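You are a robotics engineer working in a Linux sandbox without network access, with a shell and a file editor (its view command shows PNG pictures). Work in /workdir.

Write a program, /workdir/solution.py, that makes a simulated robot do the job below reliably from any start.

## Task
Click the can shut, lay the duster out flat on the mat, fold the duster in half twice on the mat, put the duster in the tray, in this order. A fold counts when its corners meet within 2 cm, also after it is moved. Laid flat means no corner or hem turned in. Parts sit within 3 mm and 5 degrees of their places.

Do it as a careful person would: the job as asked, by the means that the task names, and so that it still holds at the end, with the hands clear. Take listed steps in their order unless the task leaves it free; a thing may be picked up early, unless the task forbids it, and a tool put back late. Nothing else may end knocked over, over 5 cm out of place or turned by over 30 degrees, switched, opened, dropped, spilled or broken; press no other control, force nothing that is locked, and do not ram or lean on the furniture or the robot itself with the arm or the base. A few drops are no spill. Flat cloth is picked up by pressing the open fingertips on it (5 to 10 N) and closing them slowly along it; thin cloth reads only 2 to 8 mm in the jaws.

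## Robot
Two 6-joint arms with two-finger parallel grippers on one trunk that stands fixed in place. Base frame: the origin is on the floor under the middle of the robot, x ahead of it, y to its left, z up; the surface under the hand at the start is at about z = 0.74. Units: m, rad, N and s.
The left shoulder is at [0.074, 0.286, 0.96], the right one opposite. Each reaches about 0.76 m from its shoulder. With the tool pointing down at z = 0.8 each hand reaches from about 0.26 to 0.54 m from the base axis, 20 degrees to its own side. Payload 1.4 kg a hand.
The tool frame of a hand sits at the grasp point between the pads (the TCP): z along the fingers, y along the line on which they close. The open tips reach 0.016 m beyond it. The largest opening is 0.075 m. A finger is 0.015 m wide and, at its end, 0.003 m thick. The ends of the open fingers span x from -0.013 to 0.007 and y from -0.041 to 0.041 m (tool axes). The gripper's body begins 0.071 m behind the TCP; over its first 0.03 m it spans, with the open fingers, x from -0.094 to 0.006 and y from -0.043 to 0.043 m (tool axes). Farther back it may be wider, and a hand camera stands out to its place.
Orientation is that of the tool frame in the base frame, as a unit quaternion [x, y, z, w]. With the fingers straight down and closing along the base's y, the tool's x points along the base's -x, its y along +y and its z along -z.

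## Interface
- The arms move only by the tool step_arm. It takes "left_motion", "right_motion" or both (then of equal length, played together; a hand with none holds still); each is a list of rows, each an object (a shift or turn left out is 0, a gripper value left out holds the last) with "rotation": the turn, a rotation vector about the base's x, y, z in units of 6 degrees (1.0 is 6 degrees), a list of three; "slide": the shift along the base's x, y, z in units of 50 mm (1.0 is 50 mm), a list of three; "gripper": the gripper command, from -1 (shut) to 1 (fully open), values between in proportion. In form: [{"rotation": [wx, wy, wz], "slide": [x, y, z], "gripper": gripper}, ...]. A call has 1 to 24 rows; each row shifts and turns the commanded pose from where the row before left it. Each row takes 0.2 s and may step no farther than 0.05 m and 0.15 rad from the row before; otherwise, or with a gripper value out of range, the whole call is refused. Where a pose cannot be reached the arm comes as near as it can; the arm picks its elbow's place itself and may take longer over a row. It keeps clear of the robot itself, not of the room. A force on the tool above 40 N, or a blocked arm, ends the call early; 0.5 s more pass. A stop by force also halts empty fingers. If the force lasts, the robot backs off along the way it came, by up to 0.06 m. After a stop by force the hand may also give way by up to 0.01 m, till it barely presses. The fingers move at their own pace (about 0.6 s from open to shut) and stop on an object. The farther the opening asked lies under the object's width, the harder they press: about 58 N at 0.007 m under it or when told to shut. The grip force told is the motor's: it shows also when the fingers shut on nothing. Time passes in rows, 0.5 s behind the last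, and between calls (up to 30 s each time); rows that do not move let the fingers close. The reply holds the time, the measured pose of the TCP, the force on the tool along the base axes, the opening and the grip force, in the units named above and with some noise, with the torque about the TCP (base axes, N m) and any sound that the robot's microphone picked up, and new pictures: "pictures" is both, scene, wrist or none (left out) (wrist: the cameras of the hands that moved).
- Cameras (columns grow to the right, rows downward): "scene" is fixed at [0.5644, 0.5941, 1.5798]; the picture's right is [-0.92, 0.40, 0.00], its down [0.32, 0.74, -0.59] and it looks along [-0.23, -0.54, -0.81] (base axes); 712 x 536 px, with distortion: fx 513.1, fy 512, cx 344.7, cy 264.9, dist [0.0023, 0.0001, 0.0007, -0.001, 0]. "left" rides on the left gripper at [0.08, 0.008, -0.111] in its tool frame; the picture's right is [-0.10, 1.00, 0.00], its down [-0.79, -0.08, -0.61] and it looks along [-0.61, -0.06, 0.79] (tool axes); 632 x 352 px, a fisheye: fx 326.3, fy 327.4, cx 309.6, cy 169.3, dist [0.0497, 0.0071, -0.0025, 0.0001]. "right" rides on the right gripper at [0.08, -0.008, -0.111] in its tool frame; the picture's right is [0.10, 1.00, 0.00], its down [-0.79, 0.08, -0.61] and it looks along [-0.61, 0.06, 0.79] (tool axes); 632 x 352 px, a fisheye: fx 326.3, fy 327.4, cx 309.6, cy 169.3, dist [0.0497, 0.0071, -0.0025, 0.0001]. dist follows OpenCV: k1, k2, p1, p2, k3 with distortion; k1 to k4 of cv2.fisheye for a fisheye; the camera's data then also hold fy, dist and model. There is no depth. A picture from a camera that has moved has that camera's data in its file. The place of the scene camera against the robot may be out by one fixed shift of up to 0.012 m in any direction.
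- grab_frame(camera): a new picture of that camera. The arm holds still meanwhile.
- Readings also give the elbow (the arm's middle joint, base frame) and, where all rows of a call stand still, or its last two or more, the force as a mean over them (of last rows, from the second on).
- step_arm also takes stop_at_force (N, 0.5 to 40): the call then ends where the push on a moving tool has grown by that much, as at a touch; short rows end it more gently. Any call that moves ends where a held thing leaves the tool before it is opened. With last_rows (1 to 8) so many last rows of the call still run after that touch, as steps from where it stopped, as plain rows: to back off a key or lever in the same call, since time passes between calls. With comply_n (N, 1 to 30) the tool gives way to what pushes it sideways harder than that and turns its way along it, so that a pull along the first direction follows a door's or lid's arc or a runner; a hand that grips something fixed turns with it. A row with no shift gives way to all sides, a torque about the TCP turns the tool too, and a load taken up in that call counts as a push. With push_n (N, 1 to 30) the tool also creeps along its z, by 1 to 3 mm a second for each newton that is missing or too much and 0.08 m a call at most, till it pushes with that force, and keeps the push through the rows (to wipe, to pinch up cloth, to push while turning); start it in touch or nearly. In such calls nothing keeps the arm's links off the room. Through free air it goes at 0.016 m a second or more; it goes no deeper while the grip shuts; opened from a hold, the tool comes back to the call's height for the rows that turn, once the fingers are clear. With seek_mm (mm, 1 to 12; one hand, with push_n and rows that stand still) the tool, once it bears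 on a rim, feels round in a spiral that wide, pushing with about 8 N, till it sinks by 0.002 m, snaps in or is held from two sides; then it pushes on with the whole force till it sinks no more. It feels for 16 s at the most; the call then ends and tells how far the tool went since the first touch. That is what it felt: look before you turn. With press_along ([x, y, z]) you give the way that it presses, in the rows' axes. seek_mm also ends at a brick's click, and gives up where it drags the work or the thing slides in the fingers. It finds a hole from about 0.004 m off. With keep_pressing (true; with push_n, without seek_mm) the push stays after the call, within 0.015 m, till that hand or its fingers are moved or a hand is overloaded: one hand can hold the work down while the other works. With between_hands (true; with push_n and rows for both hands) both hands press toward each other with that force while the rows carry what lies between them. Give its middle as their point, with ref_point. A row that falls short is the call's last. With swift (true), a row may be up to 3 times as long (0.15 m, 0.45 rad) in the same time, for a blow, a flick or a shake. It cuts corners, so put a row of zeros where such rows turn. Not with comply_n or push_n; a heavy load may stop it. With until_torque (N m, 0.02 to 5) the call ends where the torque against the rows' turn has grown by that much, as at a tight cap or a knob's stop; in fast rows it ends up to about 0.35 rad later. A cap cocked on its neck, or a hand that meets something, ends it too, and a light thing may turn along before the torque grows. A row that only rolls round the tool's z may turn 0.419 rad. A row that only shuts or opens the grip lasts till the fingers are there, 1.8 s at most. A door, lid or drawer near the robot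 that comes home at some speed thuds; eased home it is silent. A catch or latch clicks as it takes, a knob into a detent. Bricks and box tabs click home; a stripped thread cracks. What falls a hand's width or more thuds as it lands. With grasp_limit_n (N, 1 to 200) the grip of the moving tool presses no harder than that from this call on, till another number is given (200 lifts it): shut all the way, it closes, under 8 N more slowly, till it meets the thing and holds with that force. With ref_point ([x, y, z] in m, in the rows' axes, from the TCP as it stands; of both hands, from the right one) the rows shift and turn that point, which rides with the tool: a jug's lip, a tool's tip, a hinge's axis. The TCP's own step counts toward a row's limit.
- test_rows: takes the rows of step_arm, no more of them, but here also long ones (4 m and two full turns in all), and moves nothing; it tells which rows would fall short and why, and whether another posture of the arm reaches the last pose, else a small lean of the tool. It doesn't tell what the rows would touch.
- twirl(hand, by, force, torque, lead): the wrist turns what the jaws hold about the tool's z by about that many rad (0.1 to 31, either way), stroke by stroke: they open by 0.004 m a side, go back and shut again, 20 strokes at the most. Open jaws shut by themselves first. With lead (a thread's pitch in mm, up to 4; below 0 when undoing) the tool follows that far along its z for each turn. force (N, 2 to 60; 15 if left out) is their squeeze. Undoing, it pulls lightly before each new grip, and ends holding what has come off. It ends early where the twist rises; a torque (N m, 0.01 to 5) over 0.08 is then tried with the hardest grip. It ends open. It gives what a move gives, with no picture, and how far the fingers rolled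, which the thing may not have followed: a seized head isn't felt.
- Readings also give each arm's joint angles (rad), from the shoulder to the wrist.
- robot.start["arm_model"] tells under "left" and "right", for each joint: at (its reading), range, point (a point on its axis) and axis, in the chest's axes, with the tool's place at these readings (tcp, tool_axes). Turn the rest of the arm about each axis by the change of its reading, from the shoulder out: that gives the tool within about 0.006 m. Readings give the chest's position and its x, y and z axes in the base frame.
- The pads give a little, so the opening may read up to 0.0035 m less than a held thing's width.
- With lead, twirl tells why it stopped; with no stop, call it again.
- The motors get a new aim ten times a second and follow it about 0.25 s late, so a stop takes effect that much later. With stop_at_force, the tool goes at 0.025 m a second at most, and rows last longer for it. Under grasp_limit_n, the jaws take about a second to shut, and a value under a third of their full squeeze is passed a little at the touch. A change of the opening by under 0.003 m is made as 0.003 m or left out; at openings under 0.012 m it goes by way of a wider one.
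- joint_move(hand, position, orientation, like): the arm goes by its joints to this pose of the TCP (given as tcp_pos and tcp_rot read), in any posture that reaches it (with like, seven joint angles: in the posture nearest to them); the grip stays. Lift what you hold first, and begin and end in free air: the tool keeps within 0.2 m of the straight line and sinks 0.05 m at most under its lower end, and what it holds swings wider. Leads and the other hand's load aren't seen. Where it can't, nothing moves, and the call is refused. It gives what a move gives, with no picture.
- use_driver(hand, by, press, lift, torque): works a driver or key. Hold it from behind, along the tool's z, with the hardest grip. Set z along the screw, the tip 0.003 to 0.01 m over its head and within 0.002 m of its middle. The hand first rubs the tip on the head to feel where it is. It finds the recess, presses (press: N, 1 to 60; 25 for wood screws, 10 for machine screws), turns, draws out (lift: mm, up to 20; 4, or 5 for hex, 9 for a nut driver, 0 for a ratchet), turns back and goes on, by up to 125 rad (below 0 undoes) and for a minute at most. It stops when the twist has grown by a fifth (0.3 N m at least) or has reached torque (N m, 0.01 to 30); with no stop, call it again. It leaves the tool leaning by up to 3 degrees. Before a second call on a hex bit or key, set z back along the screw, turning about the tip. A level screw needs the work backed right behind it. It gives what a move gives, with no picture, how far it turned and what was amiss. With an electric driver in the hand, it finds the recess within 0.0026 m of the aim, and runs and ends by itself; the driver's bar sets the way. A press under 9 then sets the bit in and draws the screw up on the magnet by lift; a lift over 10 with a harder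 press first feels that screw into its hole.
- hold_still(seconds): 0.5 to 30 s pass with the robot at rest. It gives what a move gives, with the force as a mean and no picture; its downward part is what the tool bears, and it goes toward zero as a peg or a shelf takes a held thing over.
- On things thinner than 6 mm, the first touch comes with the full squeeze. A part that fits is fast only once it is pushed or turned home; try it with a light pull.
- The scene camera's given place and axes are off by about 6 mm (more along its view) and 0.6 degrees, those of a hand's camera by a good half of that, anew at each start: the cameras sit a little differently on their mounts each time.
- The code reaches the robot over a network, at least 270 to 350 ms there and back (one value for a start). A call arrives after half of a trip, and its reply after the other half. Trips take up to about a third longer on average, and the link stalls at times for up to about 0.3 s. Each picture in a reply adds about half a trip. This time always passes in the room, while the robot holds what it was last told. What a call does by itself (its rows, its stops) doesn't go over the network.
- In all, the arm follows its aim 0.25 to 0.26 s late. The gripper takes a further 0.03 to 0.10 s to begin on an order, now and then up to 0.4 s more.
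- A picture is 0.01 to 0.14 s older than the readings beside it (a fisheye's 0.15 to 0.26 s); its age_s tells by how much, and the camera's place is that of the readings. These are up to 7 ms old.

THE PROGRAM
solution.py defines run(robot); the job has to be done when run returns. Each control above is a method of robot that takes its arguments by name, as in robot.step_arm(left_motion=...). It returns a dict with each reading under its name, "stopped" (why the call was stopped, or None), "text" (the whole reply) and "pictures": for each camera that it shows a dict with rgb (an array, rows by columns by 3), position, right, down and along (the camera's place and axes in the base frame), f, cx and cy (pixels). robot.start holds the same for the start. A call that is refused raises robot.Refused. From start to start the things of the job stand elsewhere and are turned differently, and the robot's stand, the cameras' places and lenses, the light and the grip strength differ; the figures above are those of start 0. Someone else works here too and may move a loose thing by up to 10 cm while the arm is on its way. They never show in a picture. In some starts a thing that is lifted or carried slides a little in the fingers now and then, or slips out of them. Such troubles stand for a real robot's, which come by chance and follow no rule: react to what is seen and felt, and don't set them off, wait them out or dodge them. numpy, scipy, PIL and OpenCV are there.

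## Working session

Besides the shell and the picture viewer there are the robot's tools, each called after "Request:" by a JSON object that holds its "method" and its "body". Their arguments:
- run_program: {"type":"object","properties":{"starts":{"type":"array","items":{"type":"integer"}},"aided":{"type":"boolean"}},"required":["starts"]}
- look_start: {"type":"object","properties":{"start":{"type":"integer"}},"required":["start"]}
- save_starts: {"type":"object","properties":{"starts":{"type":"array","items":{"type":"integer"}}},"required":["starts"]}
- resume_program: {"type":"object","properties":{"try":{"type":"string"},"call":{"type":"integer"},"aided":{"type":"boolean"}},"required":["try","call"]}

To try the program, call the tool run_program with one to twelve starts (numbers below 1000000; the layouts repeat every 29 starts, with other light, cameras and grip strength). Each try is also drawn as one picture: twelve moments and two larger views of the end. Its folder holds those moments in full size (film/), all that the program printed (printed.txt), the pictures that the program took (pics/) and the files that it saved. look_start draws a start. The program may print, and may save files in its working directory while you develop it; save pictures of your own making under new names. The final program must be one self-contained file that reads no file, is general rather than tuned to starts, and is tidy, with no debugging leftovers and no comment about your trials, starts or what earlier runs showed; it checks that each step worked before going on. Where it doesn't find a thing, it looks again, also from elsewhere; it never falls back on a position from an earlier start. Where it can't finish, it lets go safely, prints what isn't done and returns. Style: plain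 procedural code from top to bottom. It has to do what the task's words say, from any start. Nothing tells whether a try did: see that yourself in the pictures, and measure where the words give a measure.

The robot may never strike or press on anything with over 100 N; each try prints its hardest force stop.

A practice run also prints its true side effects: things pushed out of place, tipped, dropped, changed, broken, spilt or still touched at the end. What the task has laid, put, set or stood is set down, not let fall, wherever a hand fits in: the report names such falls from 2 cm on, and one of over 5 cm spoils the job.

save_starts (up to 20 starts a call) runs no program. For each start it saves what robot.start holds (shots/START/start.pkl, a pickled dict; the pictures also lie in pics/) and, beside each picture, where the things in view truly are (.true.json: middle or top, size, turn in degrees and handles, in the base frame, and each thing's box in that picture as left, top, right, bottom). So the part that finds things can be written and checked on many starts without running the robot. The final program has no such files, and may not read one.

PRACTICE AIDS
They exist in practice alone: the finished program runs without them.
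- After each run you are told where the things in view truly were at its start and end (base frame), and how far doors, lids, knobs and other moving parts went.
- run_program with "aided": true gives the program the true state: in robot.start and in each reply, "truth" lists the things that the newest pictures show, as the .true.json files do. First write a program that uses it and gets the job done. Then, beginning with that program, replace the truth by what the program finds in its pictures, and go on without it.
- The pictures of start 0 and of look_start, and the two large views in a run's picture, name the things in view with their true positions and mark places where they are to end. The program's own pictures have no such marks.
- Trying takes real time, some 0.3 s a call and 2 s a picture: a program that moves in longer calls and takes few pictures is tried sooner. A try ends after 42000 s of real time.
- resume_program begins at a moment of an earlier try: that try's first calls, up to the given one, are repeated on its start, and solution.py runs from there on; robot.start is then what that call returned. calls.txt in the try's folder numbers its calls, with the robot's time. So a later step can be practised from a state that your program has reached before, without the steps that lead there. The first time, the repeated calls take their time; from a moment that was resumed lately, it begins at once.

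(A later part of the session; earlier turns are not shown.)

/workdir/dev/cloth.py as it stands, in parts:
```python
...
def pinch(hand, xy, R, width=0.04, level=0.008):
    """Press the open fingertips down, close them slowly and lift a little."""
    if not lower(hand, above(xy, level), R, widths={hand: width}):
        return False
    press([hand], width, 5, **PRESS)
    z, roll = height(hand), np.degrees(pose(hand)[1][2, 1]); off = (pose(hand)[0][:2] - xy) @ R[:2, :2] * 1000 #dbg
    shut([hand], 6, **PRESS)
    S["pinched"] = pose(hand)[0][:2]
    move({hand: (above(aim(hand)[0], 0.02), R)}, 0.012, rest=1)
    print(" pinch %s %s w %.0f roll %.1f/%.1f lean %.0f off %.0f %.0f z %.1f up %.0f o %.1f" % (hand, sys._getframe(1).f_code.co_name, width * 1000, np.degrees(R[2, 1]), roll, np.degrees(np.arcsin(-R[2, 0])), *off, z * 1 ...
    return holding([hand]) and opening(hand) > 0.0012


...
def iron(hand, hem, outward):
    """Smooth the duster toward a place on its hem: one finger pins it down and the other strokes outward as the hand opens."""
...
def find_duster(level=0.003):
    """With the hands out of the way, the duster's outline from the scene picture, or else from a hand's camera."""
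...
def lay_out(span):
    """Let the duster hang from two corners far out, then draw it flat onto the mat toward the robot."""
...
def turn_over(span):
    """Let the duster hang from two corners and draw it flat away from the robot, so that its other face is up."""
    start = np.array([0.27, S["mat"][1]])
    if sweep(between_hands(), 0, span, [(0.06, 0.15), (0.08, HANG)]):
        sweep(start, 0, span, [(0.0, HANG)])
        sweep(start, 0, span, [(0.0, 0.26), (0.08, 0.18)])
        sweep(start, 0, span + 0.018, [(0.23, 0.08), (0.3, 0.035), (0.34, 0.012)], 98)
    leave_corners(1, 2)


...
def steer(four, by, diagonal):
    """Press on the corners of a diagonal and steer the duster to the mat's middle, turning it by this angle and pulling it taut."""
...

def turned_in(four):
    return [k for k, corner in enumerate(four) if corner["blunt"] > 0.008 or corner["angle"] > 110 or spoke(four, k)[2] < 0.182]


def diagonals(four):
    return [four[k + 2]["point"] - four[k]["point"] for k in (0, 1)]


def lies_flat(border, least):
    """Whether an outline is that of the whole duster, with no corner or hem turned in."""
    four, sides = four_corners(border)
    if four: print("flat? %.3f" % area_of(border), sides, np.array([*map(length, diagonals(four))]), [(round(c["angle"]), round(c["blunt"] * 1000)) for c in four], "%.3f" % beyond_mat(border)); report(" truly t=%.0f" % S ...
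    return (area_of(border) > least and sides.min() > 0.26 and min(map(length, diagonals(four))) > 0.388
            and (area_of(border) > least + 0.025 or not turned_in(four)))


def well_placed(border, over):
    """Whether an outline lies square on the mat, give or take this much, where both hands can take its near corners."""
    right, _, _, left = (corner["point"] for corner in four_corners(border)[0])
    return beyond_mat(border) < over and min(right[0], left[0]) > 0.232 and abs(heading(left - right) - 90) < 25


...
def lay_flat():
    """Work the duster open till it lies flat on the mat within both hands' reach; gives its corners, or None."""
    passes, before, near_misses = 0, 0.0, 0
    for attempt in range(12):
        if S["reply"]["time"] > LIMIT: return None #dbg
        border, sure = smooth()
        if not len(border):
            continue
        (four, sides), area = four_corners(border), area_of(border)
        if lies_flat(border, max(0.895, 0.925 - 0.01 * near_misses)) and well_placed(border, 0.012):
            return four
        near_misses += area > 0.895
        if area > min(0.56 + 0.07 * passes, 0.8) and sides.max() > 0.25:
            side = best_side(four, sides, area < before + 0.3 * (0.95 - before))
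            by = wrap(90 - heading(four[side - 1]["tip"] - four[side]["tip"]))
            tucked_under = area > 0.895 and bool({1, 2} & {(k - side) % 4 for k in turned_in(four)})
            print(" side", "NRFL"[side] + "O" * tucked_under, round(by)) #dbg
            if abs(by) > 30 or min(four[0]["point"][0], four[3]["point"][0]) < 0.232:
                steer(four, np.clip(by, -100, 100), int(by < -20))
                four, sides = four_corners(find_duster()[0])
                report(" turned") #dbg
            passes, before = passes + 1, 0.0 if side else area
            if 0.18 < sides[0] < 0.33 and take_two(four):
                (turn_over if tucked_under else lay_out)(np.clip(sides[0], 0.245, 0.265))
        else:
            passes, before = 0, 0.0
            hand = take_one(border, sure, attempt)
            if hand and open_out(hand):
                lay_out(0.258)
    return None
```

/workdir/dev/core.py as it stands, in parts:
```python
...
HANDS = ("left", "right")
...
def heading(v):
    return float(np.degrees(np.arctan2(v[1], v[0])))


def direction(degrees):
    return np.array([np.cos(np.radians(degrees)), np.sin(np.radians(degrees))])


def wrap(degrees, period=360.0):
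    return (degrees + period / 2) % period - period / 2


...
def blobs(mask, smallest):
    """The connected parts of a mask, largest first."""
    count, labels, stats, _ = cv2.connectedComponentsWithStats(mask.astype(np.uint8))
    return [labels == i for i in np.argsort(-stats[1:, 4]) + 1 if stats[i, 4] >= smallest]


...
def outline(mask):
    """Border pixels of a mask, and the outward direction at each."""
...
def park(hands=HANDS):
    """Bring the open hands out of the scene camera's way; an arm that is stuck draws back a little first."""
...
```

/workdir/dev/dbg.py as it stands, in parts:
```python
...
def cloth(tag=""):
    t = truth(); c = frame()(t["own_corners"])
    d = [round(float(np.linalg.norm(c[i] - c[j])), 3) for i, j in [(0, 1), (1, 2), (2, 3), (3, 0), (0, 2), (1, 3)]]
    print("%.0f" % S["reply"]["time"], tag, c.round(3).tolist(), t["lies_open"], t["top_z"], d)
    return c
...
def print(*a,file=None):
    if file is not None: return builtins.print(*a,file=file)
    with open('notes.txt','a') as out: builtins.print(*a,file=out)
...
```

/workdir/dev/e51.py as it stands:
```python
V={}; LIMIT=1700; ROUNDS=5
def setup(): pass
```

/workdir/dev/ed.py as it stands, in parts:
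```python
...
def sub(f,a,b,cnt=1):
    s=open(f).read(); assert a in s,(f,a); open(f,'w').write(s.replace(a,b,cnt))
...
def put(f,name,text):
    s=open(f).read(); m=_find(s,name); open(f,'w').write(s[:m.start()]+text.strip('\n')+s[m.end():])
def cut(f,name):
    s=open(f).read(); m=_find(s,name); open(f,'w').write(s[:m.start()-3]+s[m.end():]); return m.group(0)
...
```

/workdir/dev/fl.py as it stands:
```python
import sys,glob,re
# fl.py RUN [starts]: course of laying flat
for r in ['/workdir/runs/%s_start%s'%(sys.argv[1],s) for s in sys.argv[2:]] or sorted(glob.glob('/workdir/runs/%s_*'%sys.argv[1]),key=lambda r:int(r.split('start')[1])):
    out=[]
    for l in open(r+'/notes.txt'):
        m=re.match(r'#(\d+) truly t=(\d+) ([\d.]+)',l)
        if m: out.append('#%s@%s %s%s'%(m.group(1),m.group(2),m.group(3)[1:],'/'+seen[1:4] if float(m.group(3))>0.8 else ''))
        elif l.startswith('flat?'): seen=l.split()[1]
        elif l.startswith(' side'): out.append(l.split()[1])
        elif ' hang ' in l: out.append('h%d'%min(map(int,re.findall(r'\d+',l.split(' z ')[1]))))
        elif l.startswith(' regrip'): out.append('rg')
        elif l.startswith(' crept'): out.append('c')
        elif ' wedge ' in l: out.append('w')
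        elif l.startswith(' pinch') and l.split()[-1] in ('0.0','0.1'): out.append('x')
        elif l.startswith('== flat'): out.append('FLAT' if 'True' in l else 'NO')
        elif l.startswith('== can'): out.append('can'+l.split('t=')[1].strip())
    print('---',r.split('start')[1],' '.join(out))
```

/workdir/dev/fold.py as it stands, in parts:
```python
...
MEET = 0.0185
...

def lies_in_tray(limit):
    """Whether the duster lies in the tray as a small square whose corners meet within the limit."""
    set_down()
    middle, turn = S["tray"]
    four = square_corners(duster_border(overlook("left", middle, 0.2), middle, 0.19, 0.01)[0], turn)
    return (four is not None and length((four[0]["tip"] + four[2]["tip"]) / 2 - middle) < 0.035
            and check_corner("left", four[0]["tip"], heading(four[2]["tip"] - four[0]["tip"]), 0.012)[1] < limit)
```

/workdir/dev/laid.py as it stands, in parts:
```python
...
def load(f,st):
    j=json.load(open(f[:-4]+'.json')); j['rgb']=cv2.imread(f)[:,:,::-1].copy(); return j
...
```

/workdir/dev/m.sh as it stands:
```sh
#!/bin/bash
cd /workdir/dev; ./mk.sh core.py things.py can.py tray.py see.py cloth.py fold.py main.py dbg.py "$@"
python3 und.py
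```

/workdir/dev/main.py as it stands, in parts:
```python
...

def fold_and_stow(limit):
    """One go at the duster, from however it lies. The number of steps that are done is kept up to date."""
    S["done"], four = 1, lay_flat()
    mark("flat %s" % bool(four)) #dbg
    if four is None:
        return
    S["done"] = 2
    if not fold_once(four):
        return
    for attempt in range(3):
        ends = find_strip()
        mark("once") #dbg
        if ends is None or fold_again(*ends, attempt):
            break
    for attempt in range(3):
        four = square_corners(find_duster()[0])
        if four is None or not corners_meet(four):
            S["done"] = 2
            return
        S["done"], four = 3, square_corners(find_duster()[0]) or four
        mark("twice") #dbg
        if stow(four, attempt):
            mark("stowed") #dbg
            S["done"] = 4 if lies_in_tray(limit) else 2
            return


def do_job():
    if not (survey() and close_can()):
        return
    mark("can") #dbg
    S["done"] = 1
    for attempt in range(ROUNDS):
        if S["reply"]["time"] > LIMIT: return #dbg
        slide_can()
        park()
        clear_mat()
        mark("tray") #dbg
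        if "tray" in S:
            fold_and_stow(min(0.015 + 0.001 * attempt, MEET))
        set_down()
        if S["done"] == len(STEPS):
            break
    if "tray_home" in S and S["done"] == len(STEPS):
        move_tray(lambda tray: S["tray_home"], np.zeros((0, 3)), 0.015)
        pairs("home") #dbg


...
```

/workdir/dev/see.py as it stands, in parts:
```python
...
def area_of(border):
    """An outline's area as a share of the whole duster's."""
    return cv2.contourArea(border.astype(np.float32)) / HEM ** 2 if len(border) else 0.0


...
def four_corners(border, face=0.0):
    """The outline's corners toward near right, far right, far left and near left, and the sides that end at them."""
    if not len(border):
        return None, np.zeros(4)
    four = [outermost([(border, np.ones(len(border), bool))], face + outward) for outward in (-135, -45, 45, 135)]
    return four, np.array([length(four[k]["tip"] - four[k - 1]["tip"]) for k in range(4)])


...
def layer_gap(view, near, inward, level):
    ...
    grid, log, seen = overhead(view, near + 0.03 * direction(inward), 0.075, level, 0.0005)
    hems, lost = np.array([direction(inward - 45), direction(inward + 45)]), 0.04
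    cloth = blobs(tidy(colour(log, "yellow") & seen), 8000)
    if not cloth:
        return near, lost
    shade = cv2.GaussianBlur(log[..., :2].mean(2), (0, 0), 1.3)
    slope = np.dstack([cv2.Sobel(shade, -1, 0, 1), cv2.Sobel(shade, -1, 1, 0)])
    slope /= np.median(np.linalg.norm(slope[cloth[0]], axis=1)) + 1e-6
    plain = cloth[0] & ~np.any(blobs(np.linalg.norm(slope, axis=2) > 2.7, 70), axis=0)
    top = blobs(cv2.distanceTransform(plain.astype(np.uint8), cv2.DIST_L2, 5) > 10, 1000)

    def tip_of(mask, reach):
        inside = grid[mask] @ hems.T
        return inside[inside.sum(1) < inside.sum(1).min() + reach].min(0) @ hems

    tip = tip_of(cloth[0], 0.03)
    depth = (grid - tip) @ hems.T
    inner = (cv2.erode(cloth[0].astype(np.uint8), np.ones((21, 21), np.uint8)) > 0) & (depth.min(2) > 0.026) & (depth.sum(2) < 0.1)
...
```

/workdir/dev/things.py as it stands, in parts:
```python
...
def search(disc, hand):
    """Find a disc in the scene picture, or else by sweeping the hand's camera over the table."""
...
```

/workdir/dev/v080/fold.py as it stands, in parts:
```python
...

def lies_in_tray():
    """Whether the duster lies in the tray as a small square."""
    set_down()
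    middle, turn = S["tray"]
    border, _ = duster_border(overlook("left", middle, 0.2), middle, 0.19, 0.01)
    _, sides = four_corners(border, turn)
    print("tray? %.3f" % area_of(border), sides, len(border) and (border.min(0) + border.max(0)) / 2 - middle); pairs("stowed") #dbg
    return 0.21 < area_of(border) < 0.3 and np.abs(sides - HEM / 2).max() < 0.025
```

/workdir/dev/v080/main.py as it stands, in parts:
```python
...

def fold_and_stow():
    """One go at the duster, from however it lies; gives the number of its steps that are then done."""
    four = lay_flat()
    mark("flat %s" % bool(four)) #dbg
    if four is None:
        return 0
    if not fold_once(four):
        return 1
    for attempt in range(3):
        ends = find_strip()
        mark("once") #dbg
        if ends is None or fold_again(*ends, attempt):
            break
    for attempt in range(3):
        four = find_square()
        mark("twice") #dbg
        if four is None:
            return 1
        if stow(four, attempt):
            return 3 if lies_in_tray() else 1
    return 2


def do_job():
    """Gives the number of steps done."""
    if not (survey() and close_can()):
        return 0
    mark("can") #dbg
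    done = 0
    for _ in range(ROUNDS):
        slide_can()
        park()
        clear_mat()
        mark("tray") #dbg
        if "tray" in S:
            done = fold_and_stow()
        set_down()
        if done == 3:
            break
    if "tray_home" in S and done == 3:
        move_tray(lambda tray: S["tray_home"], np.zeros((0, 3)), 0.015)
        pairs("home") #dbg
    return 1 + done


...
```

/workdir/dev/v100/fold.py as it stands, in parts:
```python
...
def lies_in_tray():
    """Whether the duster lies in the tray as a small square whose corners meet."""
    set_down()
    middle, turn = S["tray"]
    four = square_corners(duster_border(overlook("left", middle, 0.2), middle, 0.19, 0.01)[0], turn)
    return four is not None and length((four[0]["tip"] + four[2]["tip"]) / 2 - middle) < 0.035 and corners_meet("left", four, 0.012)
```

```bash
cd /workdir/dev; cat > /tmp/p.py <<'E'
exec(open('ed.py').read())
sub('see.py','''    plain = cloth[0] & ~np.any(blobs(np.linalg.norm(slope, axis=2) > 2.7, 70), axis=0)
''','''    steep = np.linalg.norm(slope, axis=2)
    plain = cloth[0] & ~np.any(blobs((steep > 2.4) & (np.abs(slope @ direction(inward)) > 0.3 * steep), 70), axis=0)
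''')
cut('cloth.py','spoke')
put('cloth.py','turned_in','''
def turned_in(border):
    """The corners that an open duster lacks, by number: where its outline ends there, and which way the tip should point."""
    (middle, _, turn), ears = cv2.minAreaRect(border.astype(np.float32)), {}
    for k, corner in enumerate(four_corners(border)[0]):
        outward = wrap(turn, 90) - 135 + 90 * k
        reach = ((border - middle) @ direction(outward)).max()
        if corner["blunt"] > 0.008 or corner["angle"] > 110 or reach < 0.184:
            ears[k] = middle + reach * direction(outward), outward
    return ears
''')
sub('cloth.py','or not turned_in(four)))','or not turned_in(border)))')
put('cloth.py','smooth','''
def smooth(turned):
    """If the duster lies open, pull it taut along its diagonals and stroke out corners that are turned in. Gives its outline."""
    (border, sure), diagonal, strokes = find_duster(), None, [0] * 4
    for turn in range(4):
        if area_of(border) < (0.8, 0.82, 0.87, 0.9)[turn] or (lies_flat(border, 0.945 - 0.005 * turn) and well_placed(border, 0.004)):
            break
        four, _ = four_corners(border)
        stroking = turn % 2 != turned or area_of(border) > 0.94
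        ears = {k: ear for k, ear in turned_in(border).items() if stroking and strokes[k] < 2}
        print(" side", "".join("e%d" % k for k in ears) or "s") #dbg
        for k, (end, outward) in ears.items():
            iron(HANDS[k < 2], end + (0.012, 0.026)[strokes[k]] * direction(outward), outward)
            park([HANDS[k < 2]])
            strokes[k] += 1
        if not ears:
            diagonal = int(np.argmin([*map(length, diagonals(four))])) if diagonal is None else 1 - diagonal
            steer(four, 90 - heading(sum(diagonals(four))), diagonal)
        border, sure = find_duster()
    return border, sure
''')
sub('cloth.py','passes, before, near_misses = 0, 0.0, 0','passes, before, near_misses, tucked_under = 0, 0.0, 0, False')
sub('cloth.py','        border, sure = smooth()\n','        (border, sure), tucked_under = smooth(tucked_under), False\n')
sub('cloth.py','for k in turned_in(four)})','for k in turned_in(border)})')
sub('cloth.py','(0.34, 0.012)], 98)','(0.34, 0.012)], 60)')
sub('fold.py','''    else:
        return False
    face = heading(across) - 90''','''    else:
        lay_out(0.258)
        return False
    face = heading(across) - 90''')
sub('fold.py','def lies_in_tray(limit):','def lies_in_tray():')
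sub('fold.py','whose corners meet within the limit.','whose corners meet.')
sub('fold.py','0.012)[1] < limit)','0.012)[1] < MEET)')
sub('main.py','def fold_and_stow(limit):','def fold_and_stow():')
sub('main.py','lies_in_tray(limit)','lies_in_tray()')
sub('main.py','fold_and_stow(min(0.015 + 0.001 * attempt, MEET))','fold_and_stow()')
sub('main.py','for attempt in range(ROUNDS)','for _ in range(ROUNDS)')
E
python3 /tmp/p.py; ./m.sh e51.py
```

```text
dups ['play', 'fold_once', 'report', 'pairs']
shadow cloth in layer_gap
undefined run {'refusal'}
```

Request:
{"method": "run_program", "body": {"starts": [29,38,40,57,34,54,45,60,61,62,64,65], "aided": true}}

```text
start 29: the program ran to its end; ended at 1035 s after 474 calls; force stops 0; side effects: none; picture: runs/107_start29/film.png
truly, at the start (base frame, m): wax can middle [0.321, -0.156, 0.759], turned -100.0 degrees; wax can lid middle [0.328, -0.326, 0.746], turned 99.0 degrees; duster middle [0.478, -0.141, 0.76], its own corners [[0.409, -0.117, 0.741], [0.409, -0.22, 0.752], [0.515, -0.112, 0.741], [0.473, -0.033, 0.742]], 24% lying open; mat top [0.41, 0.055, 0.74], turned -90.0 degrees; tray top [0.426, 0.296, 0.744], turned -91.0 degrees; crayon middle [0.321, -0.411, 0.748], turned -20.0 degrees; tray middle [0.426, 0.296, 0.755], turned -91.0 degrees
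truly, at the end (base frame, m): wax can middle [0.323, -0.166, 0.759], turned -96.0 degrees; wax can lid middle [0.323, -0.166, 0.777], turned 124.0 degrees; duster middle [0.427, 0.289, 0.749], its own corners [[0.37, 0.21, 0.765], [0.389, 0.215, 0.747], [0.374, 0.206, 0.748], [0.366, 0.216, 0.768]], 25% lying open; mat top [0.41, 0.055, 0.74], turned -90.0 degrees; tray top [0.427, 0.298, 0.744], turned -91.0 degrees; crayon middle [0.321, -0.411, 0.748], turned -20.0 degrees; tray middle [0.427, 0.298, 0.755], turned -91.0 degrees; blue shorts middle [0.425, -0.675, 0.766], its own corners (two of the hem, then the upper outer ends) [[0.453, -0.598, 0.741], [0.461, -0.775, 0.741], [0.42, -0.664, 0.761], [0.45, -0.655, 0.768]], the middle of its top edge [0.465, -0.604, 0.765], 21% lying open

start 38: the program ran to its end; ended at 1779 s after 784 calls; force stops 0; side effects: none; picture: runs/107_start38/film.png
truly, at the start (base frame, m): wax can middle [0.284, -0.077, 0.759], turned -150.0 degrees; wax can lid middle [0.306, -0.19, 0.746], turned 112.0 degrees; duster middle [0.526, -0.128, 0.76], its own corners [[0.459, -0.054, 0.741], [0.436, -0.139, 0.758], [0.61, -0.125, 0.741], [0.548, -0.051, 0.741]], 24% lying open; mat top [0.41, 0.155, 0.74], turned -90.0 degrees; tray top [0.449, 0.411, 0.744], turned -73.0 degrees; crayon middle [0.322, -0.311, 0.748], turned -20.0 degrees
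truly, at the end (base frame, m): wax can middle [0.285, -0.077, 0.759], turned -150.0 degrees; wax can lid middle [0.285, -0.077, 0.777], turned 131.0 degrees; duster middle [0.39, 0.177, 0.743], its own corners [[0.517, 0.336, 0.741], [0.536, 0.058, 0.76], [0.271, 0.018, 0.751], [0.235, 0.287, 0.756]], 94% lying open; mat top [0.41, 0.155, 0.74], turned -90.0 degrees; tray top [0.446, 0.473, 0.744], turned -90.0 degrees; crayon middle [0.322, -0.311, 0.748], turned -20.0 degrees; tray middle [0.446, 0.473, 0.755], turned -90.0 degrees; blue shorts middle [0.425, -0.575, 0.766], its own corners (two of the hem, then the upper outer ends) [[0.453, -0.498, 0.741], [0.461, -0.675, 0.741], [0.421, -0.564, 0.761], [0.45, -0.554, 0.768]], the middle of its top edge [0.466, -0.503, 0.765], 21% lying open

start 40: the program ran to its end; ended at 1716 s after 843 calls; force stops 0; side effects: none; picture: runs/107_start40/film.png
truly, at the start (base frame, m): wax can middle [0.387, -0.15, 0.759], turned 86.0 degrees; wax can lid middle [0.495, -0.271, 0.746], turned -38.0 degrees; duster middle [0.513, -0.088, 0.757], its own corners [[0.421, -0.098, 0.741], [0.456, -0.155, 0.756], [0.541, -0.003, 0.741], [0.478, -0.008, 0.741]], 22% lying open; mat top [0.46, 0.105, 0.74], turned -90.0 degrees; tray top [0.502, 0.306, 0.744], turned -107.0 degrees; crayon middle [0.371, -0.361, 0.748], turned -20.0 degrees; blue shorts middle [0.475, -0.625, 0.766], its own corners (two of the hem, then the upper outer ends) [[0.503, -0.548, 0.741], [0.511, -0.725, 0.741], [0.47, -0.614, 0.761], [0.5, -0.605, 0.768]], the middle of its top edge [0.515, -0.554, 0.765], 21% lying open; tray middle [0.502, 0.306, 0.755], turned -107.0 degrees
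truly, at the end (base frame, m): wax can middle [0.388, -0.15, 0.759], turned 86.0 degrees; wax can lid middle [0.388, -0.15, 0.777], turned -19.0 degrees; duster middle [0.544, 0.088, 0.761], its own corners [[0.628, 0.029, 0.741], [0.462, 0.043, 0.748], [0.521, 0.068, 0.741], [0.612, 0.062, 0.768]], 20% lying open; mat top [0.46, 0.105, 0.74], turned -90.0 degrees; tray top [0.509, 0.425, 0.744], turned -91.0 degrees; crayon middle [0.371, -0.361, 0.748], turned -20.0 degrees; tray middle [0.509, 0.425, 0.755], turned -91.0 degrees; blue shorts middle [0.475, -0.625, 0.766], its own corners (two of the hem, then the upper outer ends) [[0.503, -0.548, 0.741], [0.511, -0.725, 0.741], [0.47, -0.614, 0.761], [0.5, -0.605, 0.768]], the middle of its top edge [0.515, -0.554, 0.765], 21% lying open

start 57: the program ran to its end; ended at 654 s after 307 calls; force stops 0; side effects: none; picture: runs/107_start57/film.png
truly, at the start (base frame, m): wax can middle [0.283, -0.196, 0.759], turned -30.0 degrees; wax can lid middle [0.217, -0.286, 0.746], turned 5.0 degrees; duster middle [0.442, -0.257, 0.759], its own corners [[0.388, -0.241, 0.741], [0.372, -0.327, 0.752], [0.493, -0.225, 0.742], [0.449, -0.146, 0.744]], 24% lying open; mat top [0.36, 0.005, 0.74], turned -90.0 degrees; tray top [0.429, 0.245, 0.744], turned -64.0 degrees; crayon middle [0.272, -0.461, 0.748], turned -20.0 degrees; tray middle [0.429, 0.245, 0.755], turned -64.0 degrees
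truly, at the end (base frame, m): wax can middle [0.288, -0.217, 0.759], turned -28.0 degrees; wax can lid middle [0.288, -0.217, 0.777], turned 55.0 degrees; duster middle [0.409, 0.238, 0.751], its own corners [[0.376, 0.146, 0.746], [0.379, 0.153, 0.746], [0.372, 0.151, 0.745], [0.373, 0.144, 0.753]], 25% lying open; mat top [0.36, 0.005, 0.74], turned -90.0 degrees; tray top [0.418, 0.232, 0.744], turned -64.0 degrees; crayon middle [0.272, -0.461, 0.748], turned -20.0 degrees; tray middle [0.418, 0.232, 0.755], turned -64.0 degrees; blue shorts middle [0.375, -0.725, 0.766], its own corners (two of the hem, then the upper outer ends) [[0.403, -0.648, 0.741], [0.411, -0.825, 0.741], [0.371, -0.714, 0.761], [0.4, -0.704, 0.768]], the middle of its top edge [0.416, -0.653, 0.765], 21% lying open

start 34: the program ran to its end; ended at 1805 s after 797 calls; force stops 0; side effects: none; picture: runs/107_start34/film.png
truly, at the start (base frame, m): wax can middle [0.385, -0.018, 0.759], turned 49.0 degrees; wax can lid middle [0.328, -0.136, 0.746], turned 102.0 degrees; duster middle [0.566, -0.032, 0.761], its own corners [[0.52, 0.029, 0.741], [0.477, -0.042, 0.762], [0.624, -0.02, 0.742], [0.635, 0.037, 0.754]], 22% lying open; mat top [0.46, 0.205, 0.74], turned -90.0 degrees; tray top [0.529, 0.399, 0.744], turned -69.0 degrees; blue shorts middle [0.475, -0.525, 0.766], its own corners (two of the hem, then the upper outer ends) [[0.503, -0.448, 0.741], [0.511, -0.625, 0.741], [0.47, -0.514, 0.761], [0.5, -0.505, 0.768]], the middle of its top edge [0.515, -0.454, 0.765], 21% lying open; crayon middle [0.371, -0.261, 0.748], turned -20.0 degrees
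truly, at the end (base frame, m): wax can middle [0.391, -0.019, 0.759], turned 49.0 degrees; wax can lid middle [0.391, -0.019, 0.777], turned 113.0 degrees; duster middle [0.394, 0.208, 0.744], its own corners [[0.314, 0.336, 0.75], [0.341, 0.331, 0.741], [0.327, 0.064, 0.741], [0.334, 0.064, 0.746]], 48% lying open; mat top [0.46, 0.205, 0.74], turned -90.0 degrees; tray top [0.501, 0.52, 0.744], turned -90.0 degrees; crayon middle [0.371, -0.261, 0.748], turned -20.0 degrees; blue shorts middle [0.475, -0.525, 0.766], its own corners (two of the hem, then the upper outer ends) [[0.503, -0.448, 0.741], [0.511, -0.625, 0.741], [0.47, -0.514, 0.761], [0.5, -0.505, 0.768]], the middle of its top edge [0.515, -0.454, 0.765], 21% lying open; tray middle [0.501, 0.52, 0.755], turned -90.0 degrees

start 54: the program ran to its end; ended at 554 s after 259 calls; force stops 0; side effects: none; picture: runs/107_start54/film.png
truly, at the start (base frame, m): wax can middle [0.404, -0.12, 0.759], turned 11.0 degrees; wax can lid middle [0.319, -0.197, 0.746], turned 72.0 degrees; duster middle [0.549, -0.21, 0.759], its own corners [[0.487, -0.192, 0.741], [0.477, -0.282, 0.752], [0.594, -0.165, 0.744], [0.561, -0.095, 0.744]], 25% lying open; mat top [0.46, 0.105, 0.74], turned -90.0 degrees; tray top [0.425, 0.307, 0.744], turned -79.0 degrees; crayon middle [0.371, -0.361, 0.748], turned -20.0 degrees; tray middle [0.425, 0.307, 0.755], turned -79.0 degrees
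truly, at the end (base frame, m): wax can middle [0.405, -0.12, 0.759], turned 11.0 degrees; wax can lid middle [0.405, -0.12, 0.777], turned 133.0 degrees; duster middle [0.431, 0.308, 0.749], its own corners [[0.402, 0.215, 0.753], [0.403, 0.215, 0.751], [0.398, 0.213, 0.746], [0.396, 0.218, 0.758]], 25% lying open; mat top [0.46, 0.105, 0.74], turned -90.0 degrees; tray top [0.426, 0.318, 0.744], turned -80.0 degrees; crayon middle [0.371, -0.361, 0.748], turned -20.0 degrees; tray middle [0.426, 0.318, 0.755], turned -80.0 degrees; blue shorts middle [0.475, -0.625, 0.766], its own corners (two of the hem, then the upper outer ends) [[0.503, -0.548, 0.741], [0.511, -0.725, 0.741], [0.47, -0.614, 0.761], [0.5, -0.605, 0.768]], the middle of its top edge [0.515, -0.554, 0.765], 21% lying open

start 45: the program ran to its end; ended at 711 s after 328 calls; force stops 0; side effects: none; picture: runs/107_start45/film.png
truly, at the start (base frame, m): wax can middle [0.38, -0.133, 0.759], turned 4.0 degrees; wax can lid middle [0.343, -0.285, 0.746], turned 61.0 degrees; duster middle [0.525, -0.232, 0.756], its own corners [[0.46, -0.195, 0.741], [0.428, -0.286, 0.751], [0.578, -0.216, 0.741], [0.534, -0.131, 0.741]], 29% lying open; mat top [0.46, 0.055, 0.74], turned -90.0 degrees; tray top [0.555, 0.282, 0.744], turned -115.0 degrees; crayon middle [0.371, -0.411, 0.748], turned -20.0 degrees; tray middle [0.555, 0.282, 0.755], turned -115.0 degrees
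truly, at the end (base frame, m): wax can middle [0.377, -0.165, 0.759], turned 4.0 degrees; wax can lid middle [0.377, -0.165, 0.777], turned 71.0 degrees; duster middle [0.546, 0.272, 0.75], its own corners [[0.467, 0.214, 0.756], [0.462, 0.226, 0.747], [0.461, 0.225, 0.745], [0.465, 0.221, 0.76]], 25% lying open; mat top [0.46, 0.055, 0.74], turned -90.0 degrees; tray top [0.551, 0.277, 0.744], turned -114.0 degrees; crayon middle [0.371, -0.411, 0.748], turned -20.0 degrees; blue shorts middle [0.475, -0.675, 0.766], its own corners (two of the hem, then the upper outer ends) [[0.503, -0.598, 0.741], [0.511, -0.775, 0.741], [0.47, -0.664, 0.761], [0.5, -0.655, 0.768]], the middle of its top edge [0.515, -0.604, 0.765], 21% lying open; tray middle [0.551, 0.277, 0.755], turned -114.0 degrees

start 60: the program ran to its end; ended at 1815 s after 843 calls; force stops 0; side effects: none; picture: runs/107_start60/film.png
truly, at the start (base frame, m): wax can middle [0.376, -0.19, 0.759], turned -23.0 degrees; wax can lid middle [0.358, -0.295, 0.746], turned -132.0 degrees; duster middle [0.562, -0.27, 0.761], its own corners [[0.489, -0.238, 0.741], [0.491, -0.329, 0.752], [0.577, -0.222, 0.746], [0.613, -0.17, 0.754]], 20% lying open; mat top [0.46, 0.055, 0.74], turned -90.0 degrees; tray top [0.484, 0.249, 0.744], turned -122.0 degrees; crayon middle [0.371, -0.411, 0.748], turned -20.0 degrees; tray middle [0.484, 0.249, 0.755], turned -122.0 degrees
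truly, at the end (base frame, m): wax can middle [0.376, -0.191, 0.759], turned -23.0 degrees; wax can lid middle [0.376, -0.191, 0.777], turned -114.0 degrees; duster middle [0.437, 0.059, 0.743], its own corners [[0.578, 0.203, 0.748], [0.288, 0.195, 0.741], [0.293, -0.081, 0.741], [0.568, -0.081, 0.754]], 92% lying open; mat top [0.46, 0.055, 0.74], turned -90.0 degrees; tray top [0.493, 0.375, 0.744], turned -91.0 degrees; crayon middle [0.371, -0.411, 0.748], turned -20.0 degrees; tray middle [0.493, 0.375, 0.755], turned -91.0 degrees; blue shorts middle [0.475, -0.675, 0.766], its own corners (two of the hem, then the upper outer ends) [[0.503, -0.598, 0.741], [0.511, -0.775, 0.741], [0.47, -0.664, 0.761], [0.5, -0.655, 0.768]], the middle of its top edge [0.515, -0.604, 0.765], 21% lying open

start 61: the program ran to its end; ended at 602 s after 288 calls; force stops 0; side effects: none; picture: runs/107_start61/film.png
truly, at the start (base frame, m): wax can middle [0.362, -0.187, 0.759], turned 17.0 degrees; wax can lid middle [0.356, -0.28, 0.746], turned -136.0 degrees; duster middle [0.559, -0.236, 0.758], its own corners [[0.5, -0.213, 0.741], [0.478, -0.297, 0.766], [0.6, -0.203, 0.744], [0.575, -0.129, 0.743]], 25% lying open; mat top [0.46, 0.005, 0.74], turned -90.0 degrees; tray top [0.404, 0.27, 0.744], turned -84.0 degrees; crayon middle [0.371, -0.461, 0.748], turned -20.0 degrees; tray middle [0.404, 0.27, 0.755], turned -84.0 degrees
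truly, at the end (base frame, m): wax can middle [0.365, -0.218, 0.759], turned 18.0 degrees; wax can lid middle [0.365, -0.218, 0.777], turned -121.0 degrees; duster middle [0.41, 0.262, 0.751], its own corners [[0.379, 0.171, 0.755], [0.38, 0.178, 0.749], [0.367, 0.173, 0.751], [0.372, 0.175, 0.759]], 25% lying open; mat top [0.46, 0.005, 0.74], turned -90.0 degrees; tray top [0.404, 0.263, 0.744], turned -85.0 degrees; crayon middle [0.371, -0.461, 0.748], turned -20.0 degrees; tray middle [0.404, 0.263, 0.755], turned -85.0 degrees

start 62: the program ran to its end; ended at 4 s after 2 calls; force stops 0; side effects: none; picture: runs/107_start62/film.png
truly, at the start (base frame, m): wax can middle [0.335, -0.138, 0.759], turned -87.0 degrees; wax can lid middle [0.342, -0.252, 0.746], turned -8.0 degrees; duster middle [0.542, -0.19, 0.76], its own corners [[0.501, -0.168, 0.741], [0.453, -0.24, 0.752], [0.593, -0.145, 0.752], [0.567, -0.084, 0.741]], 21% lying open; mat top [0.46, 0.105, 0.74], turned -90.0 degrees; tray top [0.498, 0.383, 0.744], turned -80.0 degrees; crayon middle [0.371, -0.361, 0.748], turned -20.0 degrees; tray middle [0.498, 0.383, 0.755], turned -80.0 degrees
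truly, at the end (base frame, m): wax can middle [0.335, -0.138, 0.759], turned -87.0 degrees; wax can lid middle [0.342, -0.252, 0.746], turned -8.0 degrees; duster middle [0.542, -0.19, 0.76], its own corners [[0.501, -0.168, 0.741], [0.453, -0.24, 0.752], [0.593, -0.145, 0.752], [0.567, -0.084, 0.741]], 21% lying open; mat top [0.46, 0.105, 0.74], turned -90.0 degrees; tray top [0.498, 0.383, 0.744], turned -80.0 degrees; crayon middle [0.371, -0.361, 0.748], turned -20.0 degrees; tray middle [0.498, 0.383, 0.755], turned -80.0 degrees; blue shorts middle [0.475, -0.625, 0.766], its own corners (two of the hem, then the upper outer ends) [[0.503, -0.548, 0.741], [0.511, -0.725, 0.741], [0.47, -0.614, 0.761], [0.5, -0.605, 0.768]], the middle of its top edge [0.515, -0.554, 0.765], 21% lying open

start 64: the program ran to its end; ended at 795 s after 369 calls; force stops 0; side effects: none; picture: runs/107_start64/film.png
truly, at the start (base frame, m): wax can middle [0.288, -0.099, 0.759], turned 99.0 degrees; wax can lid middle [0.339, -0.221, 0.746], turned 3.0 degrees; duster middle [0.506, -0.135, 0.758], its own corners [[0.462, -0.106, 0.741], [0.407, -0.159, 0.755], [0.55, -0.11, 0.746], [0.535, -0.039, 0.743]], 23% lying open; mat top [0.41, 0.155, 0.74], turned -90.0 degrees; tray top [0.474, 0.404, 0.744], turned -83.0 degrees; crayon middle [0.321, -0.311, 0.748], turned -20.0 degrees; tray middle [0.474, 0.404, 0.755], turned -83.0 degrees
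truly, at the end (base frame, m): wax can middle [0.285, -0.098, 0.759], turned 99.0 degrees; wax can lid middle [0.285, -0.098, 0.777], turned 31.0 degrees; duster middle [0.488, 0.392, 0.748], its own corners [[0.456, 0.297, 0.752], [0.456, 0.298, 0.745], [0.45, 0.306, 0.757], [0.46, 0.306, 0.766]], 26% lying open; mat top [0.41, 0.155, 0.74], turned -90.0 degrees; tray top [0.485, 0.401, 0.744], turned -83.0 degrees; crayon middle [0.321, -0.311, 0.748], turned -20.0 degrees; tray middle [0.485, 0.401, 0.755], turned -83.0 degrees; blue shorts middle [0.425, -0.575, 0.766], its own corners (two of the hem, then the upper outer ends) [[0.453, -0.498, 0.741], [0.461, -0.675, 0.741], [0.42, -0.564, 0.761], [0.45, -0.555, 0.768]], the middle of its top edge [0.465, -0.504, 0.765], 21% lying open

start 65: the program ran to its end; ended at 588 s after 265 calls; force stops 0; side effects: none; picture: runs/107_start65/film.png
truly, at the start (base frame, m): wax can middle [0.273, -0.023, 0.759], turned -54.0 degrees; wax can lid middle [0.28, -0.162, 0.746], turned -143.0 degrees; duster middle [0.476, 0.008, 0.759], its own corners [[0.417, 0.015, 0.741], [0.408, -0.077, 0.75], [0.525, 0.047, 0.741], [0.432, 0.1, 0.742]], 26% lying open; mat top [0.36, 0.205, 0.74], turned -90.0 degrees; tray top [0.446, 0.475, 0.744], turned -106.0 degrees; crayon middle [0.271, -0.261, 0.748], turned -20.0 degrees; tray middle [0.446, 0.475, 0.755], turned -106.0 degrees
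truly, at the end (base frame, m): wax can middle [0.273, -0.023, 0.759], turned -55.0 degrees; wax can lid middle [0.273, -0.023, 0.777], turned -120.0 degrees; duster middle [0.448, 0.475, 0.749], its own corners [[0.391, 0.394, 0.757], [0.386, 0.399, 0.748], [0.39, 0.397, 0.745], [0.375, 0.41, 0.764]], 26% lying open; mat top [0.36, 0.205, 0.74], turned -90.0 degrees; tray top [0.446, 0.48, 0.744], turned -106.0 degrees; crayon middle [0.271, -0.261, 0.748], turned -20.0 degrees; blue shorts middle [0.375, -0.525, 0.766], its own corners (two of the hem, then the upper outer ends) [[0.403, -0.448, 0.741], [0.411, -0.625, 0.741], [0.37, -0.514, 0.761], [0.4, -0.505, 0.768]], the middle of its top edge [0.415, -0.454, 0.765], 21% lying open; tray middle [0.446, 0.48, 0.755], turned -106.0 degrees
```

```bash
cd /workdir/dev; python3 rel.py 107; python3 fl.py 107
```

```text
--- 29 
  flat t=782|h-0/-3|L -2,-10,1 g10|R 16,9,4 g8|st[290,144,297,140]|o4.3|sq[153,154]|twice 21/26 (19,8,-3 -2,4,9 1,7,16) g12|sq[153,154]|o4.1|scoop 21/25|rim 21/30|sq[150,149]|trayl 23/30 (16,10,0 -4,4,17 -7,10,20) g14|home 23/31|The job is done
--- 34 
  flat t=449|h4/-5|L 4,0,4 g5|R -9,19,0 g21|
  flat t=1062|h-18/1|L 3,0,5 g6|R 23,22,-1 g19|
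  flat t=1659|h-12/-2|h-13/1|h-1/-1|h1/-0|L -27,5,9 g28 e8|R 7,0,5 g10|Not done: fold 
--- 38 
  flat False t=1775|Not done: lay t
--- 40 
  flat t=858|h-19/8|h-6/2|L -4,3,3 g0|R -8,17,4 g17|st[301,137,305,138]|o2.8|BEHIND|sq[166,196]|
  flat False t=1707|Not done: lay t
--- 45 
  flat t=454|h-2/-2|L -1,-2,7 g5|R 2,8,2 g11|st[292,136,312,139]|o4.4|sq[167,152]|twice 12/15 (0,8,2 3,-4,10 4,2,15) g8|sq[167,152]|o4.3|scoop 12/15|rim 14/17|sq[156,152]|trayl 13/16 (0,1,2 10,-8,11 5,-2,15) g11|home 13/16|The job is done
--- 54 
  flat t=300|h14/-5|L 1,-7,8 g8|R 7,-1,5 g6|st[295,145,303,145]|o7.1|sq[166,153]|twice 9/13 (5,0,5 1,3,6 -1,7,11) g7|sq[165,153]|o4.4|scoop 9/13|rim 6/12|sq[155,148]|trayl 7/11 (6,0,4 5,0,7 0,4,11) g6|home 7/13|The job is done
--- 57 
  flat t=369|h-38/6|h-13/2|L 0,-10,6 g10|R 5,-1,1 g6|st[283,146,299,141]|o4.4|sq[154,153]|twice 7/11 (6,-1,1 0,-4,0 -1,0,10) g6|sq[153,153]|o4.1|scoop 7/11|rim 12/13|sq[150,152]|trayl 10/12 (6,-2,1 1,-6,1 -2,-8,8) g2|home 10/12|The job is done
--- 60 
  flat t=280|h7/-4|L -11,-4,11 g8|R -18,15,0 g11|st[282,135,318,132]|sq[310,136]|
  flat t=928|h3/1|h-3/1|h0/1|h-5/1|L 14,-14,1 g27|R -17,10,9 g29 e101|
  flat t=1257|h-26/10|h-6/1|L -10,-22,-3 g15|R 6,9,18 g6|st[293,145,298,129]|o10.0|sq[174,188]|
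  flat False t=1811|Not done: lay t
--- 61 
  flat t=346|h1/-2|L 1,-8,4 g9|R 8,-3,-3 g10|st[291,148,309,145]|o6.7|sq[168,151]|twice 8/9 (8,-2,-1 2,-8,3 1,-3,6) g7|sq[168,151]|o3.6|scoop 13/13|rim 13/13|sq[161,151]|trayl 13/13 (13,4,-2 13,-3,3 6,1,8) g11|home 13/14|The job is done
--- 62 Not done: click
--- 64 
  flat t=520|h-35/7|h-5/1|L 10,-25,0 g8 e9|R -1,4,7 g10|st[293,134,311,136]|o6.4|sq[152,158]|twice 6/16 (0,1,3 1,1,16 -4,5,15) g7|sq[151,159]|o5.5|scoop 6/17|rim 10/21|sq[155,149]|trayl 11/23 (0,-1,7 5,8,21 -5,9,13) g11|home 10/22|The job is done
--- 65 
  flat t=300|h6/-5|L 7,-3,3 g11|R -2,8,3 g8|st[294,142,300,145]|o7.0|sq[149,160]|twice 85/85 (-2,6,1 -2,-3,9 41,71,5) g40 e985|twice 16/22 (-2,7,1 -2,-2,8 -13,10,15) g14|sq[151,162]|o3.8|scoop 16/22|rim 20/24|sq[154,151]|trayl 22/27 (-5,1,3 2,-3,12 -18,7,19) g16|home 22/27|The job is done
--- 29 can79 #1@125 .24 c h9 h8 rg h10 w #6@371 .91/.88 s #7@394 .85/.83 e1e2 #8@434 .84/.81 L #10@551 .89/.87 s #11@576 .89/.86 s #12@601 .93/.89 s #13@625 .92/.89 N #14@710 .95/.92 s #15@734 .95/.93 s #16@758 .95/.93 s #17@782 .95/.94 #18@782 .95/.94 FLAT
--- 34 can85 #1@116 .22 c h7 x w #4@275 .92/.88 s #5@302 .90/.86 e0e1 #6@352 .90/.86 N #7@449 .98/.95 #8@449 .98/.95 FLAT #12@544 .51 c h6 rg c h7 w #16@756 .81/.77 L #18@883 .90/.86 s #19@910 .87/.84 e0e1 #20@950 .89/.86 N #21@1036 .97/.93 s #22@1062 .00/.96 #23@1062 .00/.96 FLAT #27@1154 .51 c h16 h16 rg h7 w #32@1470 .94/.91 s #33@1496 .96/.94 e2 #34@1516 .96/.93 s #35@1544 .92/.89 N #36@1634 .95/.92 s #37@1659 .98/.95 #38@1659 .98/.95 FLAT
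--- 38 can83 #1@112 .24 c h16 h16 rg c h6 w #6@357 .80 N #7@444 .84/.83 s #8@468 .88/.86 e0 #9@494 .85/.83 N #10@591 .89/.87 s #11@615 .90/.88 e0 #12@642 .88/.87 s #13@666 .80 L x #15@828 .93/.90 s #16@852 .96/.93 e1 #17@874 .94/.91 s #18@897 .95/.92 e1 #19@920 .92/.89 L #21@1041 .96/.93 s #22@1065 .98/.95 s #23@1088 .95/.92 s #24@1112 .97/.94 s #25@1137 .93/.89 NO #26@1223 .87/.84 e1e2e3 #27@1280 .84/.81 R #29@1315 .77 h14 w #32@1456 .91/.88 s #33@1482 .89/.86 e2 #34@1501 .89/.86 N #35@1594 .94/.92 s #36@1617 .96/.94 e2 #37@1637 .95/.93 s #38@1662 .90/.88 L NO
--- 40 can69 #1@98 .22 c h16 h16 rg c h13 x w #6@322 .42 c h19 h19 rg c h29 h29 rg #11@612 .18 c h12 rg c h6 w #15@833 .94/.93 s #16@858 .97/.96 #17@858 .97/.96 FLAT #29@1054 .28 c h15 h15 rg c h11 w #34@1299 .42 c h10 h6 rg h18 w #39@1518 .45 c h10 rg c h22 h21 rg c NO
--- 45 can68 #1@121 .29 c h8 w #4@266 .88/.84 s #5@290 .88/.84 s #6@315 .92/.88 s #7@342 .91/.88 N #8@432 .98/.92 s #9@454 .98/.94 #10@454 .98/.94 FLAT
--- 54 can100 #1@127 .25 c h9 w #4@276 .91/.89 s #5@300 .97/.95 #6@300 .97/.95 FLAT
--- 57 can70 #1@116 .24 c h8 w #4@275 .93/.88 s #5@300 .93/.88 e1 #6@321 .96/.91 s #7@344 .98/.94 s #8@369 .98/.94 FLAT
--- 60 can64 #1@93 .20 c h9 w #4@256 .93/.92 s #5@280 .95/.94 #6@280 .95/.94 FLAT #12@387 .45 c h15 h14 rg c h10 w #17@722 .82/.79 N #18@791 .80 L #20@903 .93/.93 s #21@928 .95/.96 #22@928 .95/.96 FLAT #26@1062 .50 c h5 w #29@1210 .93/.92 s #30@1234 .94/.93 s #31@1257 .96/.95 #32@1257 .96/.95 FLAT #44@1450 .28 c h6 w #47@1585 .49 c h0 w #50@1702 .65 L NO
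--- 61 can133 #1@178 .25 c h8 w #4@324 .96/.95 e1 #5@346 .95/.94 #6@346 .95/.94 FLAT
--- 62 
--- 64 can75 #1@104 .23 c h8 x w #4@269 .91/.89 s #5@294 .90/.88 s #6@320 .93/.92 s #7@345 .91/.89 L #9@472 .95/.93 s #10@495 .96/.93 s #11@520 .99/.97 #12@520 .99/.97 FLAT
--- 65 can83 #1@112 .26 c h8 w #4@276 .94/.92 s #5@300 .98/.95 #6@300 .98/.95 FLAT
```

```bash
cd /workdir/runs/107_start62; ls . pics; cat notes.txt; cp pics/$(ls pics | grep scene.png | tail -1) /workdir/tmp/a.png
```

```text
.:
calls.txt
film
film.png
log.txt
notes.txt
pics
printed.txt
solution.py

pics:
000_left.json
000_left.png
000_right.json
000_right.png
000_scene.json
000_scene.png
002_scene.json
002_scene.png
Not done: click the can shut, lay the duster out flat, fold the duster in half twice, put the duster in the tray.
```

View /workdir/tmp/a.png

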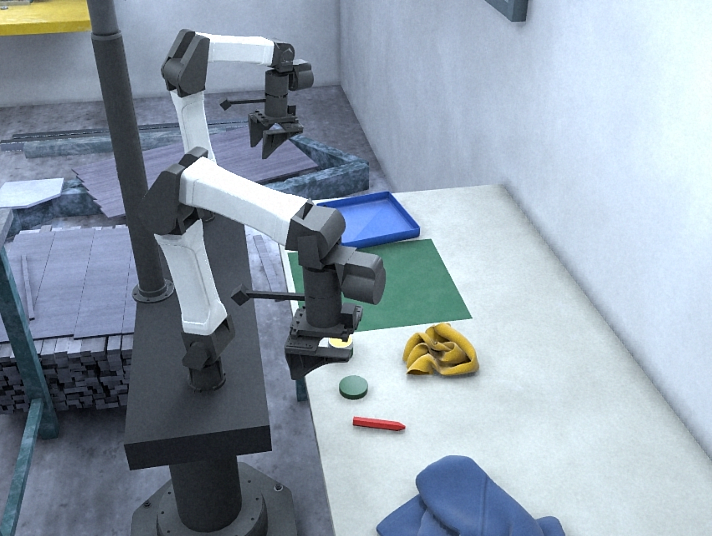

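```bash
cd /workdir; python3 - <<'E'
import json,glob,re
P={}
for f in glob.glob('shots/*/pics/000_scene.json')+glob.glob('runs/*/pics/000_scene.json'):
    m=re.search(r'(?:shots/|start)(\d+)/',f)
    if not m: continue
    j=json.load(open(f)); P[int(m.group(1))]=j
for s in sorted(P): print(s,[round(x,2) for x in P[s]['position']],round(P[s]['f']),end=' | ')
E
```

```text
0 [0.56, 0.59, 1.58] 513 | 1 [0.65, 0.53, 1.67] 500 | 2 [0.69, -0.55, 1.55] 627 | 3 [0.76, -0.3, 1.62] 581 | 4 [0.49, -0.69, 1.66] 717 | 5 [0.78, -0.52, 1.35] 742 | 6 [0.61, -0.57, 1.48] 694 | 7 [0.52, 1.0, 1.4] 543 | 8 [0.5, 0.95, 1.37] 536 | 9 [0.76, -0.43, 1.5] 706 | 10 [0.6, 0.69, 1.41] 592 | 11 [0.73, 0.51, 1.68] 530 | 12 [0.78, 0.4, 1.66] 485 | 13 [0.63, 0.72, 1.5] 507 | 14 [0.78, 0.62, 1.4] 540 | 15 [0.71, 0.67, 1.52] 525 | 16 [0.81, -0.58, 1.49] 739 | 17 [0.81, -0.5, 1.56] 614 | 18 [0.79, -0.53, 1.66] 742 | 19 [0.73, 0.46, 1.64] 496 | 20 [0.74, -0.67, 1.81] 742 | 21 [0.75, 0.52, 1.74] 478 | 22 [0.64, 0.76, 1.5] 518 | 23 [0.8, 0.62, 1.56] 481 | 24 [0.82, -0.54, 1.57] 742 | 25 [0.45, 0.81, 1.37] 543 | 26 [0.76, 1.0, 1.77] 742 | 27 [0.72, 0.51, 1.61] 517 | 28 [0.71, 0.59, 1.52] 551 | 29 [0.69, 0.46, 1.63] 542 | 30 [0.69, 0.88, 1.85] 702 | 31 [0.79, -0.37, 1.64] 622 | 32 [0.6, 0.58, 1.55] 509 | 33 [0.79, -0.51, 1.48] 706 | 34 [0.76, -0.56, 1.66] 742 | 35 [0.71, -0.35, 1.63] 672 | 36 [0.69, -0.48, 1.47] 704 | 37 [0.76, 0.8, 1.42] 504 | 38 [0.72, 0.65, 1.61] 503 | 39 [0.76, 0.39, 1.59] 624 | 40 [0.78, -0.52, 1.68] 700 | 43 [0.81, -0.18, 1.57] 610 | 45 [0.56, 0.84, 1.4] 560 | 50 [0.52, -0.67, 1.64] 736 | 51 [0.45, -0.77, 1.57] 720 | 54 [0.65, 0.79, 1.34] 538 | 55 [0.65, -0.77, 1.42] 742 | 57 [0.58, -0.51, 1.6] 710 | 60 [0.59, 0.76, 1.42] 525 | 61 [0.58, 0.88, 1.76] 731 | 62 [0.13, -1.32, 1.78] 742 |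 64 [0.76, -0.48, 1.48] 705 | 65 [0.71, -0.45, 1.98] 742 | 
```

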